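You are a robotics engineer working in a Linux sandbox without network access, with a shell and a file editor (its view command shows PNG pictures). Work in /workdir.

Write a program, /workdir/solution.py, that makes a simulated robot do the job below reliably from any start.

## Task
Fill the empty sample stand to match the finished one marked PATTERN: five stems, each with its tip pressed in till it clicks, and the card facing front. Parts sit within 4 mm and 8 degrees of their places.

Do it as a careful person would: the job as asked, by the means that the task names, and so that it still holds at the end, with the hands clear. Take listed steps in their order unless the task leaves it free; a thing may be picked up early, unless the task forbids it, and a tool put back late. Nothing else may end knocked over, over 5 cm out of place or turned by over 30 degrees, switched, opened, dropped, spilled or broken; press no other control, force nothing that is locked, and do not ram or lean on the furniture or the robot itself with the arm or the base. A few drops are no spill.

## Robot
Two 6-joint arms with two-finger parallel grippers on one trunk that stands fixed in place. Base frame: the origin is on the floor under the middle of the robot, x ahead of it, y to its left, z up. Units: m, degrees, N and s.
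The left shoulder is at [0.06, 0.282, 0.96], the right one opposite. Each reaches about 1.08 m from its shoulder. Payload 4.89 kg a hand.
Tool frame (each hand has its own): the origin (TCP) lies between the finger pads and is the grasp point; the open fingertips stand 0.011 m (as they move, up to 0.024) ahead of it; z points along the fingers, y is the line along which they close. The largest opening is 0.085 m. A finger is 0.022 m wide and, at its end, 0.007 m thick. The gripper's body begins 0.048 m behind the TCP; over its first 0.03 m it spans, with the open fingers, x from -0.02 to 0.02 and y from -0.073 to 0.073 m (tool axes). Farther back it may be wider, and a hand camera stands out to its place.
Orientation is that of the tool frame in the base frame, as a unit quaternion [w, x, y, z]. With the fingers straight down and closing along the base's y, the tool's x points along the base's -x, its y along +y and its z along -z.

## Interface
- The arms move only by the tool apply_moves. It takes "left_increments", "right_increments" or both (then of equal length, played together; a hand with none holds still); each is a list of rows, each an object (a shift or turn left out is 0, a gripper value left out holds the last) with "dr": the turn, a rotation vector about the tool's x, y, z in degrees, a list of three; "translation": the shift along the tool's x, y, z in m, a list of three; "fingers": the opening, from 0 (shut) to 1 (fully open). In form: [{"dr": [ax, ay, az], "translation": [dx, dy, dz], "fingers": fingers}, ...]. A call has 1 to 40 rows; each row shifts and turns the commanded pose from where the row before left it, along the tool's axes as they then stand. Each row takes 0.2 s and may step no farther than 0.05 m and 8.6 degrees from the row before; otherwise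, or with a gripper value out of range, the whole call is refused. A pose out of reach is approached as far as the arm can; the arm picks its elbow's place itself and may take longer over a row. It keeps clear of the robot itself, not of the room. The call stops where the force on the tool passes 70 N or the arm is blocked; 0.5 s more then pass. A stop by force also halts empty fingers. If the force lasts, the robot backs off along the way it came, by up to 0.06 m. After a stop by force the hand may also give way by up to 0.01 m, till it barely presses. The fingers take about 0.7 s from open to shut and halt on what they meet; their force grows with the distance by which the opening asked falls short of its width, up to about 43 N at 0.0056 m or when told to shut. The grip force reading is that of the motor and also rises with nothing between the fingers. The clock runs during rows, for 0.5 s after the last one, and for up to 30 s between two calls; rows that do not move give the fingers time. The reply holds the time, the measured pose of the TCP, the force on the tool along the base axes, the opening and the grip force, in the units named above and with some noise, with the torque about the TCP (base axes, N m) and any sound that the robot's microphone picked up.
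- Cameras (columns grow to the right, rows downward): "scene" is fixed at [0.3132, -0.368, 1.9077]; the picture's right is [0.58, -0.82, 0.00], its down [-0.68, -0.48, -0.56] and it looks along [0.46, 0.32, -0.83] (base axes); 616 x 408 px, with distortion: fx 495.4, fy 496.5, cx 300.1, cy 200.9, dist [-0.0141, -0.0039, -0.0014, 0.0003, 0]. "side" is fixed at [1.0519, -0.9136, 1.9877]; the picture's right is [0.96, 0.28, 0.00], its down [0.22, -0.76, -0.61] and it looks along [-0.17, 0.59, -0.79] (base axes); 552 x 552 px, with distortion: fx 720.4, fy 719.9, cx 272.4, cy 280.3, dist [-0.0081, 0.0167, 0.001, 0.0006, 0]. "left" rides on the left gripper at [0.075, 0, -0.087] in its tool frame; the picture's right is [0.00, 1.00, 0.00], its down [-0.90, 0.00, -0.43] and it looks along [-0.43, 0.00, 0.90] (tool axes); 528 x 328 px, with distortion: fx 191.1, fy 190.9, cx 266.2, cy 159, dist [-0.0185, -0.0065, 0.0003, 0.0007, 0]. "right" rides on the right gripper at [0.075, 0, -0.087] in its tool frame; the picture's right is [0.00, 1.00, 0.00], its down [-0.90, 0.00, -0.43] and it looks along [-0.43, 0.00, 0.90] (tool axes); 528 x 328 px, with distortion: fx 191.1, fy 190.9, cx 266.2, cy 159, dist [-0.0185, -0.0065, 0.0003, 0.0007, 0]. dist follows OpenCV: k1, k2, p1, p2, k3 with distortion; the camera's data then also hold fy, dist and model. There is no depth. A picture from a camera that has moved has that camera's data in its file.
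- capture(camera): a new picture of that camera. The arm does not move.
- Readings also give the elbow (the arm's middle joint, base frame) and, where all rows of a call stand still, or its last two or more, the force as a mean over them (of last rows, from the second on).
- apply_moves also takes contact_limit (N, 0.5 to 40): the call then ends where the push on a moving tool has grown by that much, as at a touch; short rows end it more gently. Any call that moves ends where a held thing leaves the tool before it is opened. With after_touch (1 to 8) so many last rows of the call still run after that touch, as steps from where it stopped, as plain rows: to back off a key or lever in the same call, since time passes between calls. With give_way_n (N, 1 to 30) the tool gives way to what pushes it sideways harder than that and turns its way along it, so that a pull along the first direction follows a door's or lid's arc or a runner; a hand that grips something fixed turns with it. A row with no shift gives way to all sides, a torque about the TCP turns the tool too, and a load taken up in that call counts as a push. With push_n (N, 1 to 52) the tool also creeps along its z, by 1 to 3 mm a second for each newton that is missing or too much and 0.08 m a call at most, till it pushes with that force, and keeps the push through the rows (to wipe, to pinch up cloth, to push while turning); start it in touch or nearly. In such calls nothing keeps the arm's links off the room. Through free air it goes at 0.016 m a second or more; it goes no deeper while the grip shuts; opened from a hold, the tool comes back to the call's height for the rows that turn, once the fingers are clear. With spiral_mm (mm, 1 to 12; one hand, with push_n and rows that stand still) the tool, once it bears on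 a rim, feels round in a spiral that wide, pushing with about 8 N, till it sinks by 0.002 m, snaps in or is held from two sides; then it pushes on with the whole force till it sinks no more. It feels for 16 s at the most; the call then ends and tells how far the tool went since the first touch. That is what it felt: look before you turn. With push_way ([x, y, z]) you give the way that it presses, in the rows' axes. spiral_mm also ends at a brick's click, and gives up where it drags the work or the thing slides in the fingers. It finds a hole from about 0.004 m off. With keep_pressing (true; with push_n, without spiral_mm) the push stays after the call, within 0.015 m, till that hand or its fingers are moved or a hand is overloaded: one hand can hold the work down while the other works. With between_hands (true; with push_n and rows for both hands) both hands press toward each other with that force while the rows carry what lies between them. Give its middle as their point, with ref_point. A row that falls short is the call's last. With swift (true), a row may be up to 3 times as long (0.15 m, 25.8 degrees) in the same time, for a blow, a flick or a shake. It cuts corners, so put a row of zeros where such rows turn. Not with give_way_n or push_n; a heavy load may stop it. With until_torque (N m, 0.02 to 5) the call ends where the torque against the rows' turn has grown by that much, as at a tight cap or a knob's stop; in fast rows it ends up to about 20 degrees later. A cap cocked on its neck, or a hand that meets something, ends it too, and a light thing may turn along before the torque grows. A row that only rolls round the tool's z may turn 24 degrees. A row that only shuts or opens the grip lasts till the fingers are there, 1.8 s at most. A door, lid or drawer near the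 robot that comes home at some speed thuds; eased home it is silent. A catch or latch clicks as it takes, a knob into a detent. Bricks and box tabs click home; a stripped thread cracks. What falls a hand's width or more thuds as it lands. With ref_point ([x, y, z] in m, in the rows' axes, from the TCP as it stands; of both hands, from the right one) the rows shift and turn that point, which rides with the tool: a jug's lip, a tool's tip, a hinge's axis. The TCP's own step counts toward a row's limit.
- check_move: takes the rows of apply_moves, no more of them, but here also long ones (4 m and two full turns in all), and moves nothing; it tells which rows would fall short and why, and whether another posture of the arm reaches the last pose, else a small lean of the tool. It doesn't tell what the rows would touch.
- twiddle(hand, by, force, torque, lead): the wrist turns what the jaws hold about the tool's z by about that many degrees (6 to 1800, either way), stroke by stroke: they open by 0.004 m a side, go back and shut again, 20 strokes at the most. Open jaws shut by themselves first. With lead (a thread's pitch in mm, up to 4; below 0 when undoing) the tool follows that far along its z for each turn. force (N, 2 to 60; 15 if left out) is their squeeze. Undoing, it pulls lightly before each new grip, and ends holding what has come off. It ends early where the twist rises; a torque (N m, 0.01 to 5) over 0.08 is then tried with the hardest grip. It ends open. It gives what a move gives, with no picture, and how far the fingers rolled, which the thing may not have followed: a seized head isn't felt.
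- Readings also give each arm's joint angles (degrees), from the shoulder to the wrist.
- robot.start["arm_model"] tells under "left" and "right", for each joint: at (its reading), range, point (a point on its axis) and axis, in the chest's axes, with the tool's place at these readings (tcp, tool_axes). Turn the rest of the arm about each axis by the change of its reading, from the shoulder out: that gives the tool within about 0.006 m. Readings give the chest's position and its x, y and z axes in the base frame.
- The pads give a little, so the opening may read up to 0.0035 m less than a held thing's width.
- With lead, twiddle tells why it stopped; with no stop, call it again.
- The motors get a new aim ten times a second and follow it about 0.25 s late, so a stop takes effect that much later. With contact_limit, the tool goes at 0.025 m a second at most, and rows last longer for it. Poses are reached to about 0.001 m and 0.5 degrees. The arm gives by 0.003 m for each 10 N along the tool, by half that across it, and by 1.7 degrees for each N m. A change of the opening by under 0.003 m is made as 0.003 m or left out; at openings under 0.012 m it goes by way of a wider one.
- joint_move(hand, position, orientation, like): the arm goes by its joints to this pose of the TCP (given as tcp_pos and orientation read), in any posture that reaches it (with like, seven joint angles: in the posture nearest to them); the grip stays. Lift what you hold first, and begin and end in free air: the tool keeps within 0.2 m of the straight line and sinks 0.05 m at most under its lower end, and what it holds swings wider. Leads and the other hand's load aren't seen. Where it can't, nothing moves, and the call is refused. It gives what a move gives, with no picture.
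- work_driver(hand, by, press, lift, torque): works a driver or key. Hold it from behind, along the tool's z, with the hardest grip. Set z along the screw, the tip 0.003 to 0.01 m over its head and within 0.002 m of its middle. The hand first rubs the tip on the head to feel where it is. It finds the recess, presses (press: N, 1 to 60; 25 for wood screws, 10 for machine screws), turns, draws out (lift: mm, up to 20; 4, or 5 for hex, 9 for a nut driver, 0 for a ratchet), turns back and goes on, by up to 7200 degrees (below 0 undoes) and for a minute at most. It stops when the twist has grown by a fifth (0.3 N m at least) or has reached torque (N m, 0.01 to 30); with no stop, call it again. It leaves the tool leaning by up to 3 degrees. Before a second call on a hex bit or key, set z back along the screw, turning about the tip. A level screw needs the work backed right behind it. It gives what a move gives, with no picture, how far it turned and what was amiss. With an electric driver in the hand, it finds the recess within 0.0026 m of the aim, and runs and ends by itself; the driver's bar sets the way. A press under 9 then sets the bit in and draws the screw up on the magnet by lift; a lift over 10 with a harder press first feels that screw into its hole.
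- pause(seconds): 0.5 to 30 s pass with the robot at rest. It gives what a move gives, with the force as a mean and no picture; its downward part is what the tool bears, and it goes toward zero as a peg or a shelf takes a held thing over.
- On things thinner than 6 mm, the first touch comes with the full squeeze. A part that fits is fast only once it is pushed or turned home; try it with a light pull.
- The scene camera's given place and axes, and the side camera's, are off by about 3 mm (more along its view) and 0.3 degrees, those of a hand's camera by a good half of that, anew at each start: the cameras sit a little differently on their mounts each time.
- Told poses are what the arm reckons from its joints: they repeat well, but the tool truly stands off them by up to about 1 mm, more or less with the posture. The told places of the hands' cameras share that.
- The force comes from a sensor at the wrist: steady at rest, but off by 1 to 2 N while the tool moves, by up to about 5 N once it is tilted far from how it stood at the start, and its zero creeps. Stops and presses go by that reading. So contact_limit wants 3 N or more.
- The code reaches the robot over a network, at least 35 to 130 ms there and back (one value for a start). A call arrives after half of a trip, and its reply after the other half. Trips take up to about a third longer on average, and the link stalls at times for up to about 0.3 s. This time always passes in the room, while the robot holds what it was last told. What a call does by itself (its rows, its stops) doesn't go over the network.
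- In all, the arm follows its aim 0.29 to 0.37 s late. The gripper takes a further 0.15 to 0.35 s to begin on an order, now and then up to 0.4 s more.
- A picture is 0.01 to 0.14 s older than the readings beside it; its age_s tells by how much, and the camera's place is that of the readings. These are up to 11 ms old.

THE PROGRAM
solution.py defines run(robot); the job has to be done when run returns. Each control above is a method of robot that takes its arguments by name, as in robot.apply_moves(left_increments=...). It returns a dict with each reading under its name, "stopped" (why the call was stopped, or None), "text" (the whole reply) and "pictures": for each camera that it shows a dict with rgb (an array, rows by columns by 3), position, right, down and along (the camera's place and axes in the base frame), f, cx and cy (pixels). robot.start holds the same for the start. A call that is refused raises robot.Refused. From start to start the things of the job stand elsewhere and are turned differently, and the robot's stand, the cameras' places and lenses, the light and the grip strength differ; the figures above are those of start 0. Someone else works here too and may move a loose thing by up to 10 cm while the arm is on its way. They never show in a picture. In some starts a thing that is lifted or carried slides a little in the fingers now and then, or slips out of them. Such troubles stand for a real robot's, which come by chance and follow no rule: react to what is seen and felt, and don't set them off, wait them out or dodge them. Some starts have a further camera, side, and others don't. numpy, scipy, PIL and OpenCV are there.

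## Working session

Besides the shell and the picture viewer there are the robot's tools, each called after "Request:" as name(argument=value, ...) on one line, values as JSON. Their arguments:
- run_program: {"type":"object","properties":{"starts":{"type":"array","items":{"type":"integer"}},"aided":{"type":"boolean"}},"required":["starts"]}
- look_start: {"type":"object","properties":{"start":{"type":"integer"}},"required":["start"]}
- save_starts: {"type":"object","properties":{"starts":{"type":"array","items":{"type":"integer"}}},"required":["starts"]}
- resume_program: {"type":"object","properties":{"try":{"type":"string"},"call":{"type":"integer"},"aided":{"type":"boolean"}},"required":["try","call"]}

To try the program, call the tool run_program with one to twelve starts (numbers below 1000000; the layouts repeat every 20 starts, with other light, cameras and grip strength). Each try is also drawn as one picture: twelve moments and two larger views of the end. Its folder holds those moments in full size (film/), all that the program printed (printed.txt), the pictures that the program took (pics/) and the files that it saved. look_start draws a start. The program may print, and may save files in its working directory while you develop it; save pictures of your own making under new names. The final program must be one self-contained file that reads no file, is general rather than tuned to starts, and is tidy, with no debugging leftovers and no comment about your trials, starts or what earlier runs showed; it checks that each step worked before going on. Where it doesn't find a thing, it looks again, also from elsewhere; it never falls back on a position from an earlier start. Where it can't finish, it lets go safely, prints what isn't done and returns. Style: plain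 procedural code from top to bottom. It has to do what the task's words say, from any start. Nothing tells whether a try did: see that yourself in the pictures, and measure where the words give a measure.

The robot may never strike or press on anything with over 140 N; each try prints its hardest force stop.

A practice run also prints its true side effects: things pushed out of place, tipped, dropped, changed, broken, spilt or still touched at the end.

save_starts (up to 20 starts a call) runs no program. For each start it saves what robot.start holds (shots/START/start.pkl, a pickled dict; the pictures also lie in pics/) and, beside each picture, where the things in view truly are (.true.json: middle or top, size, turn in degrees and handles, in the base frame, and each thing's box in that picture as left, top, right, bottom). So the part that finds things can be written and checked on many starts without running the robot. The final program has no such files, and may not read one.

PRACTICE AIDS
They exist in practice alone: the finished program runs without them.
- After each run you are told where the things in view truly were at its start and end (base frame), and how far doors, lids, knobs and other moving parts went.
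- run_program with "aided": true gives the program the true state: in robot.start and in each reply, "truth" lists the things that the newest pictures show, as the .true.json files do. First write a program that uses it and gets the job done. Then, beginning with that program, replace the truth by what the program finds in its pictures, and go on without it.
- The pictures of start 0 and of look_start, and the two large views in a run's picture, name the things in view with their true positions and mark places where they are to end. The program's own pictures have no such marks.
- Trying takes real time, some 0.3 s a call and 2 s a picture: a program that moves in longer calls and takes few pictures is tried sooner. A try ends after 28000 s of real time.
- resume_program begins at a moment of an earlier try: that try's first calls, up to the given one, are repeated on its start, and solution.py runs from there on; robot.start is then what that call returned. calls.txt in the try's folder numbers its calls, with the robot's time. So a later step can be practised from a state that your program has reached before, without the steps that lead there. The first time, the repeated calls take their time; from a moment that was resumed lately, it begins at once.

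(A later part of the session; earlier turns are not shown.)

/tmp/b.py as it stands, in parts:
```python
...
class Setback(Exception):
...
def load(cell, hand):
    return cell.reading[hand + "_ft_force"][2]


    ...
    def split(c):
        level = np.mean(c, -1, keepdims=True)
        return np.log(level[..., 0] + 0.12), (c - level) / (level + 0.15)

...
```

```bash
cd /workdir && sed -n 1,420p final_v2.py
```

```text
"""Fill the empty sample stand to match the one marked PATTERN.

The hands' cameras survey the bench and read the pattern.  Then one hand puts in the stems, presses the
tips home and sets the card in its slot, while the other hand watches from the side.  Whenever a step
fails, the bench is surveyed afresh and the job goes on from what is seen.

Lengths are in metres and angles in degrees.  A pose is (position, rotation matrix) in the base
frame; a "spot" is (x, y, yaw) of a thing that stands flat on the bench, with its own x pointing
away from the robot.
"""
import functools
import itertools
from types import SimpleNamespace

import cv2
import numpy as np
from scipy.optimize import linear_sum_assignment
from scipy.spatial import cKDTree
from scipy.spatial.transform import Rotation


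# ---------------------------------------------------------------- geometry

UP = np.array([0.0, 0.0, 1.0])
FINGERS_DOWN = np.diag([-1.0, 1.0, -1.0])
BENCH = 0.75
SKYLINE = 0.875


class Setback(Exception):
    """A step did not work out; the job goes on after a fresh look."""


def altered(record, **fields):
    return SimpleNamespace(**{**vars(record), **fields})


def unit(v):
    return np.asarray(v, float) / max(np.linalg.norm(v), 1e-12)


def turn(axis, degrees=1.0):
    return Rotation.from_rotvec(np.asarray(axis, float) * degrees, degrees=True).as_matrix()


def heading(degrees):
    return np.array([np.cos(np.radians(degrees)), np.sin(np.radians(degrees)), 0.0])


def bearing(v):
    return np.degrees(np.arctan2(v[1], v[0]))


def wrap(degrees):
    return (degrees + 180.0) % 360.0 - 180.0


def swing(a, b):
    """Rotation vector of the shortest turn from direction a to direction b."""
    cross = np.cross(unit(a), unit(b))
    return unit(cross) * np.degrees(np.arctan2(np.linalg.norm(cross), unit(a) @ unit(b)))


def tool(azimuth, tilt, roll=0.0):
    """Fingers down, leaning to point along the azimuth; the camera is on the rear side."""
    return turn(UP, azimuth) @ turn([1, 0, 0], roll) @ turn([0, 1, 0], -tilt) @ FINGERS_DOWN


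def on_bench(spot):
    return np.array([spot[0], spot[1], BENCH]), turn(UP, spot[2])


def carry(pose, points):
    return np.asarray(points, float) @ pose[1].T + pose[0]


def local(pose, points):
    return (np.asarray(points, float) - pose[0]) @ pose[1]


def compose(outer, inner):
    return carry(outer, inner[0]), outer[1] @ inner[1]


def inverse(pose):
    return -pose[0] @ pose[1], pose[1].T


def shifted(pose, by):
    return pose[0] + np.asarray(by, float), pose[1]


def grid(*axes):
    return np.array(list(itertools.product(*axes)), float)


def span(reach, step):
    return np.arange(-round(reach / step), round(reach / step) + 1) * step


def block(x, y, z):
    """Corners of a box given in mm."""
    return grid(x, y, z) / 1000


def lathe(*profile, at=(0, 0)):
    """Points of a convex round body from (height, radius) pairs in mm."""
    return np.array([[at[0] + r * np.cos(a), at[1] + r * np.sin(a), h] for h, r in profile
                     for a in np.arange(24) * np.pi / 12]) / 1000


# ---------------------------------------------------------------- reach and clearance

SIDE = {"left": 1, "right": -1}
OTHER = {"left": "right", "right": "left"}
SHOULDER = {hand: np.array([0.06, side * 0.42, 0.96]) for hand, side in SIDE.items()}
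JOINT_LOW = np.array([-165, -90, 14, -60, 20, -170])
JOINT_HIGH = np.array([165, 105, 160, 268, 160, 170])
FULL_OPENING = 0.085
EMPTY = 0.0008


def wrist_and_pan(hand, pose):
    """The centre of the wrist, and the heading of the plane in which the arm bends."""
    wrist = pose[0] - 0.242 * pose[1][:, 2]
    away = wrist - SHOULDER[hand]
    return wrist, bearing(away) + SIDE[hand] * np.degrees(np.arcsin(0.134 / max(np.hypot(*away[:2]), 0.2)))


def posture(hand, pose):
    """Joint angles and the centres of the wrist's housings, or None if out of reach."""
    side, axes, (wrist, pan) = SIDE[hand], pose[1], wrist_and_pan(hand, pose)
    away = wrist - SHOULDER[hand]
    if np.hypot(*away[:2]) < 0.2:
        return None
    ahead, across = heading(pan), heading(pan + 90)
    link = unit(np.cross(axes[:, 2], across))
    out, high = (away - 0.1 * link) @ ahead, (away - 0.1 * link)[2]
    bend = (out ** 2 + high ** 2 - 0.425 ** 2 - 0.392 ** 2) / (2 * 0.425 * 0.392)
    if abs(bend) >= 1:
        return None
    elbow = np.arccos(bend)
    lift = np.arctan2(out, high) - np.arctan2(0.392 * np.sin(elbow), 0.425 + 0.392 * bend)
    level = np.cross(across, link)
    joints = np.degrees([
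        -side * np.radians(pan), lift, elbow, lift + elbow - np.arctan2(-link[2], link @ ahead),
        np.pi / 2 + np.arctan2(side * np.cross(level, axes[:, 2]) @ link, level @ axes[:, 2]),
        np.arctan2(side * np.cross(link, axes[:, 0]) @ axes[:, 2], -link @ axes[:, 0])])
    if (joints < JOINT_LOW).any() or (joints > JOINT_HIGH).any():
        return None
    housing = wrist - 0.1 * link
    return joints, np.array([wrist, housing, housing + side * 0.134 * across])


def within_reach(hand, pose):
    """The pose, drawn in toward the shoulder as far as it takes to reach it."""
    inward = unit((SHOULDER[hand] - pose[0]) * [1, 1, 0])
    nearer = (shifted(pose, back * inward) for back in np.arange(0, 0.25, 0.005))
    return next((trial for trial in nearer if posture(hand, trial)), pose)


def finger_end(opening):
    """How far the fingertips stand ahead of the TCP."""
    return np.sqrt(0.0571 ** 2 - (opening / 2 - 0.0052) ** 2) - 0.0329


def hand_sections(opening):
    """The gripper as lofts of (z, x from, x to, half width) in mm."""
    end, half = finger_end(opening) * 1000, opening * 500
    return [[(end, -11, 11, half + 8), (end - 5, -11, 11, half + 13), (end - 22, -11, 11, half + 15),
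             (end - 25, -17, 17, half + 22), (end - 44, -19, 19, half + 34),
             (-65, -20, 20, 66 + 0.3 * half), (-80, -36, 36, 60), (-95, -39, 39, 42),
             (-200, -42, 42, 42)],
            [(-79, -58, -30, 26), (-121, -58, -30, 26)],
            [(-79, 40, 104, 15), (-113, 40, 104, 15)]]


@functools.lru_cache(None)
def hand_points(opening):
    """Points on the gripper's surface, in the tool frame."""
    points = []
    for loft in hand_sections(opening):
        for a, b in zip(loft, loft[1:]):
            for z, x0, x1, y in np.linspace(a, b, int((a[0] - b[0]) / 10) + 2):
                xs = np.linspace(x0, x1, int((x1 - x0) / 9) + 2)
                ys = np.linspace(-y, y, int(y / 4.5) + 2)
                points += [block(xs, (-y, y), [z]), block((x0, x1), ys, [z])]
    return np.vstack(points)


def prism(spot, x, y, height):
    """An obstacle on the bench: a box given in mm in the frame of a spot."""
    centre = carry(on_bench(spot), [sum(x) / 2000, sum(y) / 2000, 0])
    return [centre[0], centre[1], *heading(spot[2])[:2], (x[1] - x[0]) / 2000, (y[1] - y[0]) / 2000,
            BENCH + height / 1000]


def distance(points, prisms):
    """Distance from each point to the nearest obstacle; negative inside one."""
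    x, y, cos, sin, half_x, half_y, top = np.array(prisms).T
    dx, dy = points[:, :1] - x, points[:, 1:2] - y
    gaps = np.array([abs(dx * cos + dy * sin) - half_x, abs(dy * cos - dx * sin) - half_y,
                     points[:, 2:] - top])
    return (np.linalg.norm(np.maximum(gaps, 0), axis=0) + np.minimum(gaps.max(0), 0)).min(1)


def clearance(hand, pose, shape, prisms, headroom=0.03):
    """Least gap between the hand and the obstacles; -1 if the pose, or that much above it, is out of reach."""
    arm = posture(hand, pose)
    if arm is None or posture(hand, shifted(pose, headroom * UP)) is None:
        return -1.0
    points = carry(pose, shape)
    return min(distance(points, prisms).min(), points[shape[:, 2] < -0.04, 2].min() - BENCH,
               distance(arm[1], prisms).min() - 0.07, arm[1][:, 2].min() - BENCH - 0.07)


# ---------------------------------------------------------------- motion

def measured(cell, hand):
    w, x, y, z = cell.reading[hand + "_orientation"]
    return np.array(cell.reading[hand + "_tcp_pos"]), Rotation.from_quat([x, y, z, w]).as_matrix()


def opening(cell, hand):
    return float(np.clip(cell.reading[hand + "_opening"], 0, FULL_OPENING))


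def load(cell, hand):
    return cell.reading[hand + "_ft_force"][2]


def lean_and_azimuth(axes):
    lean = swing(-UP, axes[:, 2])
    return lean, bearing((turn(lean, -1) @ axes @ FINGERS_DOWN)[:, 0])


def poses_between(hand, start, goal, step):
    """A straight path on which the wrist rolls the way that keeps it inside its range."""
    (lean0, azimuth0), (lean1, azimuth1) = lean_and_azimuth(start[1]), lean_and_azimuth(goal[1])
    pan0, pan1 = wrist_and_pan(hand, start)[1], wrist_and_pan(hand, goal)[1]
    twist = wrap(azimuth1 - pan1) - wrap(azimuth0 - pan0) + pan1 - pan0
    first, last = posture(hand, start), posture(hand, goal)
    if first and last:
        change = last[0] - first[0]
        twist += 360 * round((SIDE[hand] * (change[5] - change[0]) - twist) / 360)
    count = int(np.ceil(max(np.linalg.norm(goal[0] - start[0]) / step - 1e-3,
                            (np.linalg.norm(lean1 - lean0) + abs(twist)) / 8 - 1e-3, 1)))
    return [(start[0] + (goal[0] - start[0]) * t,
             turn(lean0 + (lean1 - lean0) * t) @ tool(azimuth0 + twist * t, 0))
            for t in np.arange(1, count + 1) / count]


def move(cell, hand, *goals, step=0.03, fingers=None, rest=1, touch=None):
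    """Go through the poses in straight lines.  Returns True if a touch ended the move.

    The robot takes rows to 0.1 mm and 0.01 degrees, so the commanded pose is tracked with rows
    that are rounded likewise."""
    path = [cell.aim[hand]]
    for goal in goals:
        path += poses_between(hand, path[-1], goal, step)
    path = path[1:] + [path[-1]] * rest
    options = {"contact_limit": touch} if touch else {}
    for first in range(0, len(path), 40):
        rows = []
        for position, axes in path[first:first + 40]:
            here, facing = cell.aim[hand]
            shift = np.round((position - here) @ facing, 4)
            spin = np.round(Rotation.from_matrix(facing.T @ axes).as_rotvec(degrees=True), 2)
            cell.aim[hand] = here + facing @ shift, facing @ turn(spin)
            rows.append({"translation": shift.tolist(), "dr": spin.tolist()})
        if fingers is not None:
            rows[0]["fingers"] = min(fingers / FULL_OPENING, 1.0)
        cell.reading = cell.robot.apply_moves(**{hand + "_increments": rows}, **options)
        cell.clicked |= "snap" in str(cell.reading.get("heard"))
        stopped = cell.reading["stopped"]
        if stopped:
            cell.aim[hand] = measured(cell, hand)
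        if cell.held and opening(cell, cell.held.hand) < EMPTY:
            name, cell.held = cell.held.name, None
            raise Setback(f"the {name} slipped out of the fingers")
        if stopped and touch:
            return True
        if stopped:
            raise Setback(f"the {hand} hand's move was cut short: {stopped}")
    return False


def set_fingers(cell, hand, width):
    move(cell, hand, fingers=width)
    return opening(cell, hand)


def path_through(hand, *corners):
    return [within_reach(hand, pose) for a, b in zip(corners, corners[1:]) for pose in poses_between(hand, a, b, 0.03)]


def lowered(hand, path, shape, prisms, most):
    """A level path, brought down toward the bench as far as the obstacles allow, by "most" at its two ends."""
    def clear(pose):
        return carry(pose, shape)[:, 2].min() > BENCH + 0.029 and clearance(hand, pose, shape, prisms, 0) > 0.015

    drops = np.zeros(len(path))
    for index, pose in enumerate(path):
        while clear(shifted(pose, -(drops[index] + 0.008) * UP)):
            drops[index] += 0.008
    drops[[0, -1]] = np.minimum(drops[[0, -1]], most)
    along = np.cumsum([0] + [np.linalg.norm(b[0] - a[0]) for a, b in zip(path, path[1:])])
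    drops = (drops + np.maximum(abs(along[:, None] - along) - 0.03, 0)).min(1)
    return [shifted(pose, -drop * UP) for pose, drop in zip(path, drops)]


def travel(cell, hand, goal, fingers=None, aside=(0, 0, 0), prisms=None):
    """Rise clear of everything on the bench, cross over, and come straight down.  Tells if the goal was reached.

    The crossing goes by way of a point that lies "aside" from the goal.  If obstacles are given it is
    as low as they allow, so that a part that slips has not far to fall."""
    start, shape = cell.aim[hand], hand_points(0.012)
    if cell.held and cell.held.hand == hand:
        shape = np.vstack([shape, carry(cell.held.grip, np.vstack(SHAPES[cell.held.name]))])
    level = SKYLINE + max(-(shape @ axes[2]).min() for _, axes in [start, *poses_between(hand, start, goal, 1)])
    rises = [max(level - pose[0][2], 0) for pose in (start, goal)]
    up, over = shifted(start, rises[0] * UP), shifted(goal, rises[1] * UP)
    crossing = [within_reach(hand, up), *path_through(hand, up, *[shifted(over, aside)] * any(aside), over)]
    if prisms:
        crossing = lowered(hand, crossing, shape, prisms, rises)
    path = path_through(hand, start, crossing[0])[:-1] + crossing + path_through(hand, crossing[-1], goal)
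    move(cell, hand, *path, step=0.045, fingers=fingers)
    error = measured(cell, hand)[0] - cell.aim[hand][0]
    cell.aim[hand] = shifted(cell.aim[hand], error if np.linalg.norm(error) > 0.002 else error / 2)
    return np.linalg.norm(cell.aim[hand][0] - goal[0]) < 0.01


def park(cell, hand):
    goal = np.array([0.45, SIDE[hand] * 0.5, 1.0]), tool(0, 0)
    if np.linalg.norm(cell.aim[hand][0] - goal[0]) > 0.01:
        travel(cell, hand, goal)


# ---------------------------------------------------------------- pictures

def picture(cell, hand, raw):
    """A hand camera's picture, with its hand's pose and with colours relative to the bench's."""
    place, mount = cell.mounts[hand]
    axes = np.array([raw["right"], raw["down"], raw["along"]], float)
    pose = measured(cell, hand)[0], axes.T @ mount
    pic = SimpleNamespace(hand=hand, raw=raw, axes=axes, pose=pose, image=raw["rgb"].astype(np.float32),
                          eye=carry(pose, place + cell.lens_shift[hand]))
    pic.mask = open_view(pic, finger_bodies(pose, opening(cell, hand)), 1)
    points = grid(np.arange(*cell.area[:2], 0.005), np.arange(*cell.area[2:], 0.005), [BENCH])
    pixels = project(pic, points[ground(cell, points) == BENCH])
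    bare = pic.mask * open_view(pic, [body for name in cell.spots for body in bodies_of(cell, name, cell.spots[name])])
    colours = sample(pic.image, pixels)[sample(bare, pixels) > 0.99]
    if len(colours) > 100:
        ranked = colours[np.argsort(colours.sum(1))]
        cell.white[hand] = ranked[int(0.55 * len(ranked)):int(0.8 * len(ranked))].mean(0)
    pic.image /= cell.white[hand]
    return pic


def take(cell, hand):
    return picture(cell, hand, cell.robot.capture(camera=hand)["pictures"][hand])


def pads(end, width, half=11, thick=8):
    return [block((-half, half), (s * width * 500, s * (width * 500 + thick)),
                  (end * 1000 - 37.5, end * 1000)) for s in (-1, 1)]


def finger_bodies(pose, width):
    """Convex bodies that cover the two fingers."""
    end, half = finger_end(width) * 1000, width * 500
    bodies = pads(end / 1000, width, 10.3)
    for s in (-1, 1):
        bodies.append(block((-11, 10), (s * (half + 7), s * (half + 15)), (end - 50, end - 12)))
        bodies.append(np.vstack([block((-17, 17), (s * (half + 4), s * (half + 23)), [end - 30]),
                                 block((-19, 14), (s * 3, s * 72), [-62])]))
    bodies.append(block((-20, 14), (-45, 45), (-62, -48)))
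    return [carry(pose, body) for body in bodies]


def flatten(pic, points):
    seen = (points - pic.eye) @ pic.axes.T
    return seen[..., :2] / np.maximum(seen[..., 2:], 1e-3)


def project(pic, points):
    x, y = np.moveaxis(np.clip(flatten(pic, points), -2.5, 2.5), -1, 0)
    k1, k2, p1, p2, k3 = pic.raw["dist"]
    r2 = x * x + y * y
    gain = 1 + np.minimum(r2, 3) * (k1 + np.minimum(r2, 3) * (k2 + np.minimum(r2, 3) * k3))
    return np.stack([pic.raw["f"] * (x * gain + 2 * p1 * x * y + p2 * (r2 + 2 * x * x)) + pic.raw["cx"],
                     pic.raw["fy"] * (y * gain + p1 * (r2 + 2 * y * y) + 2 * p2 * x * y) + pic.raw["cy"]],
                    -1) - 0.5


def sample(image, pixels):
    """Bilinear look-up; zero outside the picture."""
    flat = np.asarray(pixels, np.float32).reshape(-1, 2)
    padded = np.pad(flat, ((0, -len(flat) % 1024 + 1024), (0, 0))).reshape(-1, 1024, 2)
    values = cv2.remap(image, padded[..., 0], padded[..., 1], cv2.INTER_LINEAR)
    return values.reshape(-1, *image.shape[2:])[:len(flat)].reshape(pixels.shape[:-1] + image.shape[2:])


def blur(image, sigma):
    return cv2.GaussianBlur(image, (0, 0), sigma)


def open_view(pic, bodies, margin=2):
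    """Mask of the pixels that the bodies don't cover."""
    mask = np.ones(pic.image.shape[:2], np.uint8)
    for body in bodies:
        if ((body - pic.eye) @ pic.axes[2]).min() > 0.005:
            cv2.fillConvexPoly(mask, cv2.convexHull(np.round(project(pic, body)).astype(np.int32)), 0)
    size = np.ones((2 * margin + 1,) * 2, np.uint8)
    return cv2.erode(mask, size, borderValue=0).astype(np.float32)


def gain_between(pic, earlier):
    return np.median((pic.image + 0.05) / (earlier.image + 0.05), axis=(0, 1))
```

```bash
cd /workdir && ls runs | grep -E '^047' ; cat runs/047_start1028/printed.txt; ls runs/047_start1028 runs/047_start1028/film; ls runs/047_start1028/pics | grep png | sort -n | tail -12
```

```text
047_start1020
047_start1021
047_start1022
047_start1023
047_start1024
047_start1025
047_start1026
047_start1027
047_start1028
047_start1029
The stand matches the pattern.
runs/047_start1028:
calls.txt
film
film.png
pics
printed.txt
solution.py

runs/047_start1028/film:
00_0s.png
01_30s.png
02_56s.png
03_113s.png
04_157s.png
05_217s.png
06_271s.png
07_336s.png
08_416s.png
09_574s.png
10_713s.png
11_866s.png
447_left.png
449_right.png
450_left.png
454_left.png
458_left.png
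461_left.png
463_left.png
465_left.png
468_right.png
470_right.png
472_right.png
474_right.png
```

```bash
cd /workdir && sed -n '1900,2139p' final_v2.py
```

```text
    move(cell, hand, shifted(cell.aim[hand], -0.0012 * UP), rest=2)
    return load(cell, hand) - free


def press_home(cell, goal, free):
    """Press on a tip that is in its bore till it clicks; where it binds, rock it about the bore's mouth.

    Returns False if it has lost its footing.  Only a tip that has clicked counts as pressed."""
    name, hand = cell.held.name, cell.held.hand
    mouth, lowest = goal[0] + depth_of(name) * UP, above_goal(cell, goal) - 0.007
    across = unit(cell.aim[hand][1][:, 1] * [1, 1, 0])
    along = np.cross(across, UP)
    for rock in (6 * across, -12 * across, 6 * (across + along), -12 * along, 6 * along):
        push = load(cell, hand) - free
        while not cell.clicked and push < 14 and above_goal(cell, goal) > lowest:
            push = press_down(cell, free)
        if cell.clicked or push < 5:
            break
        position, axes = cell.aim[hand]
        move(cell, hand, *((mouth + turn(rock, part) @ (position - mouth), turn(rock, part) @ axes)
                           for part in (1 / 3, 2 / 3, 1)), rest=2)
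    if cell.clicked:
        cell.pressed.add(name)
    rise(cell, hand, max(0.0006 * push - 0.001, 0.001))
    return cell.clicked or push > 5


def press_in(cell, goal):
    """Press the held tip down in small steps.  Tells whether it went "in", stood on the "rim" or met "air".

    A shank that has found the bore sinks as the push grows; one that stands on the rim does not
    sink, and one that slides off the rim loses its push."""
    hand, met, cell.clicked = cell.held.hand, None, False
    free = load(cell, hand)
    feel_down(cell, hand, max(above_goal(cell, goal) - 0.005, 0))
    for _ in range(24):
        push, left = press_down(cell, free), above_goal(cell, goal)
        if met is None and push > 2:
            met = left
        if cell.clicked or (left < -0.002 if met is None else push > 8 or met - left > 0.007):
            break
    if not cell.clicked and (met is None or met < 0.0016 or push < 5):
        return "air"
    if not cell.clicked and met - left < 0.0012:
        return "rim"
    return "in" if press_home(cell, goal, free) else "air"


def feel_for(cell, goal, untried):
    """Try the likeliest of the OFFSETS round the goal in turn.  Returns True once the held thing is in.

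    The weights in "untried" are lowered for the offsets that prove wrong."""
    name, hand = cell.held.name, cell.held.hand
    apart = np.linalg.norm(OFFSETS[:, None] - OFFSETS, axis=-1)
    scatter = (0.0015, 0.0018, 1) if name == "card" else (0.002, 0.0012, 1)
    likely = (1 + ((OFFSETS / scatter) ** 2).sum(1)) ** -2.0
    for _ in range(6):
        best = np.argmax((apart < 0.001) @ (likely * untried))
        hold_over(cell, shifted(goal, goal[1] @ OFFSETS[best]), 0.004)
        outcome = press_in(cell, goal) if name in TIPS else lower_in(cell, goal)
        if outcome == "in":
            return True
        untried[apart[best] < (0.0037 if outcome == "air" else 0.001)] *= 0.03
        rise(cell, hand, depth_of(name) + 0.007 - min(above_goal(cell, goal), depth_of(name)))
    return False


def level_card(cell, hand, goal):
    """Look whether the card has dropped in at both ends; if one rests on the slot's end, slide it off."""
    for _ in range(8):
        fingers = finger_bodies(measured(cell, hand), opening(cell, hand))
        slant = card_slant(*screened([take(cell, OTHER[hand])], fingers), goal)
        if not slant:
            cell.card_level = True
            return
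        set_fingers(cell, hand, 0)
        move(cell, hand, shifted(cell.aim[hand], -0.002 * slant * goal[1][:, 1]), rest=2)
        set_fingers(cell, hand, 0.022)
    raise Setback("the card sits askew in its slot")


def leave_in(cell, goal):
    """Let go of the held thing at its goal."""
    name, hand = cell.held.name, cell.held.hand
    release(cell)
    if name == "card":
        cell.card_in, cell.card_level = cell.card_to, False
        level_card(cell, hand, goal)
    else:
        nest = 5 + cell.sockets[name]
        remember(cell, name, place(goal[0] + PROUD * (name in TIPS and name not in cell.pressed), nest=nest))
    if name in TIPS and name not in cell.pressed:
        raise Setback(f"the {name} has not clicked")


def put(cell):
    name, hand = cell.held.name, cell.held.hand
    plan = plan_put(cell, name, hand, cell.held.grip)
    if plan is None:
        raise Setback(f"the {name} can't be brought to its place as it is held")
    turned, view = plan
    park(cell, OTHER[hand])
    aside = -0.07 * heading(cell.spots["stand"][2]) * (name != "card")
    if not travel(cell, hand, over_goal(cell, goal_of(cell, name, turned), RAISED), None, aside, obstacles(cell)):
        raise Setback(f"the {hand} hand fell short of its goal")
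    travel(cell, OTHER[hand], view, WATCH_OPENING)
    untried = np.ones(len(OFFSETS))
    for _ in range(2):
        goal, untried = line_up(cell, turned), np.sqrt(untried)
        if feel_for(cell, goal, untried):
            leave_in(cell, goal)
            park(cell, OTHER[hand])
            return
        hold_over(cell, goal, RAISED)
    raise Setback(f"the {name} would not go in")


# ---------------------------------------------------------------- the job

MOST_TRIES = 9


def strayed(cell, name):
    """Whether a part lies on the stand."""
    return (name in cell.parts and name not in cell.pressed and lies(cell.parts[name])
            and distance(middle_of(name, cell.parts[name])[None] * [1, 1, 0],
                         [prism(cell.spots["stand"], *STAND_BOXES[0])])[0] < 0.005)


def unfinished(cell):
    """What is still to do, in order: what is loose on the stand, stems, tips, card."""
    order = sorted(RODS, key=lambda name: (not at_goal(cell, name), not strayed(cell, name), name in TIPS,
                                           cell.sockets.get(name, 0)))
    return [name for name in [*order, "card"] if not done(cell, name)]


def ready(cell, name):
    if name == "card":
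        return cell.card_in is not None
    return name in cell.parts and (name in STEMS or done(cell, stem_for(cell, name)))


def make_room(cell, name):
    """Stand the stems that hem in a part on the bench."""
    for stem in in_the_way(cell, name):
        plan = approach(cell, stem, plan_pick)
        if plan:
            cell.tries[name] += 0.5
            pick(cell, stem, plan)
            set_down(cell, upright=True)
            inspect(cell, middle_of(name, forget(cell, name)) - 0.005 * UP)
        if name not in cell.parts:
            raise Setback(f"the {name} is no longer where it was")


def fit_in(cell, name):
    """Bring a thing to its place, or else to a handier place on the bench."""
    plan = approach(cell, name, plan_pick) if ready(cell, name) else None
    if plan and name in TIPS and at_goal(cell, name):
        free, cell.clicked = grasp(cell, name, plan), False
        press_home(cell, goal_of(cell, name), free)
        leave_in(cell, goal_of(cell, name))
    elif plan:
        pick(cell, name, plan)
        put(cell)
    elif name in RODS and (strayed(cell, name) or ready(cell, name) and lies(cell.parts[name])):
        if strayed(cell, name):
            make_room(cell, name)
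        plan = approach(cell, name, plan_rescue)
        if plan:
            pick(cell, name, plan)
            set_down(cell)


def work(cell, stuck):
    """Take on the first thing that can be done; the card waits for the rest unless the job is stuck.

    Returns False if there was nothing."""
    left, before = unfinished(cell), dict(cell.tries)
    for name in sorted(left, key=lambda name: (name == "card", cell.tries[name] > 3)):
        if cell.tries[name] < MOST_TRIES and (name != "card" or stuck or len(left) == 1):
            fit_in(cell, name)
        if cell.tries != before:
            return True
    return False


def withdraw(cell):
    for hand in sorted(SIDE, key=lambda hand: -cell.aim[hand][0][2]):
        park(cell, hand)


def retry_card(cell):
    """Try the stand again with the held card; every other time, give it back to its board for a new grip."""
    cell.tries["card"] += 1
    cell.card_to = "tip board" if cell.tries["card"] % 2 else "stand"
    put(cell)


def new_cell(robot):
    """The record of all that is known about the robot and the bench."""
    cell = SimpleNamespace(
        robot=robot, reading=robot.start, aim={},   # the last reply, and each hand's commanded pose
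        mounts={}, lens_shift={}, white={},         # each hand camera's place, its correction, the bench's colour
        area=(0.70, 0.77, -0.45, 0.45),             # bare bench (front, back, right, left); measured in the survey
        spots={}, parts={}, sockets={},             # stands and boards, stems and tips, each part's socket number
        held=None, pressed=set(), clicked=False,    # the thing in the hand, the tips that have clicked
        card_in="tip board", card_to="stand", card_level=True,
        stations=[], records=[], news=[],           # survey poses, their earlier pictures, what has changed since
        misses=[], patches=[],                      # where the fingers found nothing, where parts were set down
        tries=dict.fromkeys([*RODS, "card"], 0), setbacks=0)
    for hand in SIDE:
        pose, raw = measured(cell, hand), robot.start["pictures"][hand]
        axes = np.array([raw["right"], raw["down"], raw["along"]])
        cell.aim[hand], cell.lens_shift[hand], cell.white[hand] = pose, np.zeros(3), np.float32([200] * 3)
        cell.mounts[hand] = local(pose, raw["position"]), axes @ pose[1]
    return cell


def run(robot):
    cell = new_cell(robot)
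    idle = 0
    for rounds_left in range(40, 0, -1):
        try:
            if cell.held and (cell.held.name in RODS or cell.tries["card"] >= MOST_TRIES or rounds_left < 5):
                set_down(cell, upright=cell.held.name == "card")
            withdraw(cell)
            survey(cell)
            if cell.held:
                retry_card(cell)
            elif not unfinished(cell) or idle == 3 or rounds_left < 5:
                withdraw(cell)
                break
            idle, cell.card_to = idle + 1, "stand"
            while work(cell, stuck=idle > 1):
                idle = 0
        except (Setback, robot.Refused) as trouble:
            idle, cell.setbacks = 0, cell.setbacks + 1
            print("Setback:", trouble)
    print("Not done: " + ", ".join(unfinished(cell)) if unfinished(cell) else "The stand matches the pattern.")
```

View /workdir/runs/047_start1028/film.png

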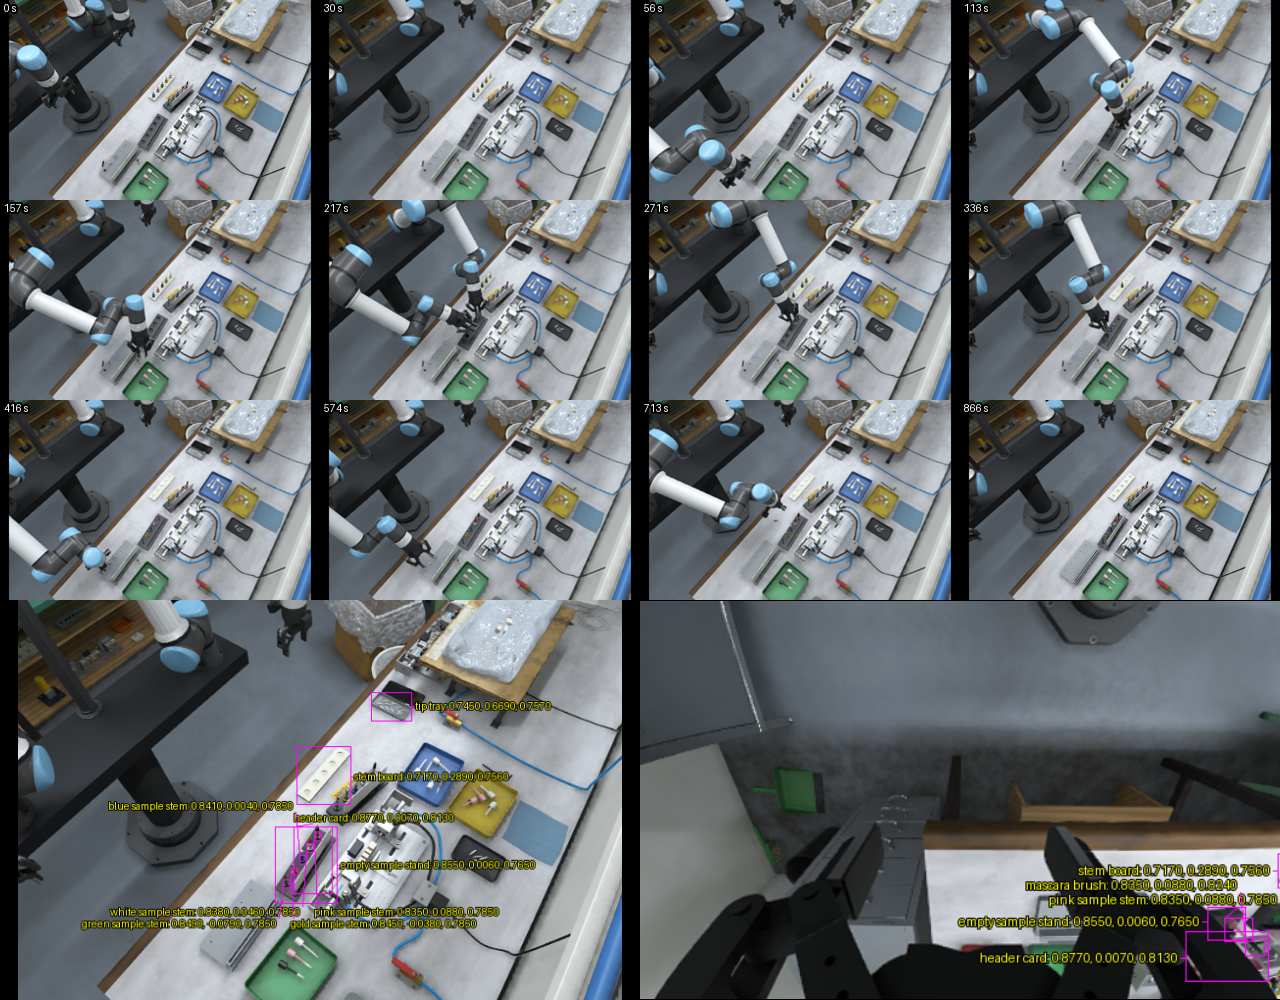

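```bash
cd /workdir && cat > mont2.py <<'E'
import cv2,glob,json,sys,numpy as np,os
run,s=sys.argv[1],[float(a) for a in sys.argv[2:4]]
fs=sorted(glob.glob(f'runs/{run}/pics/*_left.png')+glob.glob(f'runs/{run}/pics/*_right.png'),key=lambda f:int(os.path.basename(f).split('_')[0]))[-9:]
c=[]
for f in fs:
    j=json.load(open(f[:-3]+'json')); d=np.array([s[0],s[1],0.805])-j['position']
    u=j['cx']+j['f']*d@j['right']/(d@j['along']); v=j['cy']+j['f']*d@j['down']/(d@j['along'])
    c.append((np.linalg.norm(d),f,u,v))
ims=[]
for _,f,u,v in sorted(c)[:2]:
    im=cv2.getRectSubPix(cv2.imread(f),(300,170),(float(u),float(v)))[::-1,::-1]; ims.append(cv2.resize(im,None,fx=3.5,fy=3.5,interpolation=cv2.INTER_CUBIC)); print(f)
cv2.imwrite('v/a.png',np.vstack(ims))
E
python3 mont2.py 047_start1028 .855 .006
```

```text
runs/047_start1028/pics/463_left.png
runs/047_start1028/pics/454_left.png
```

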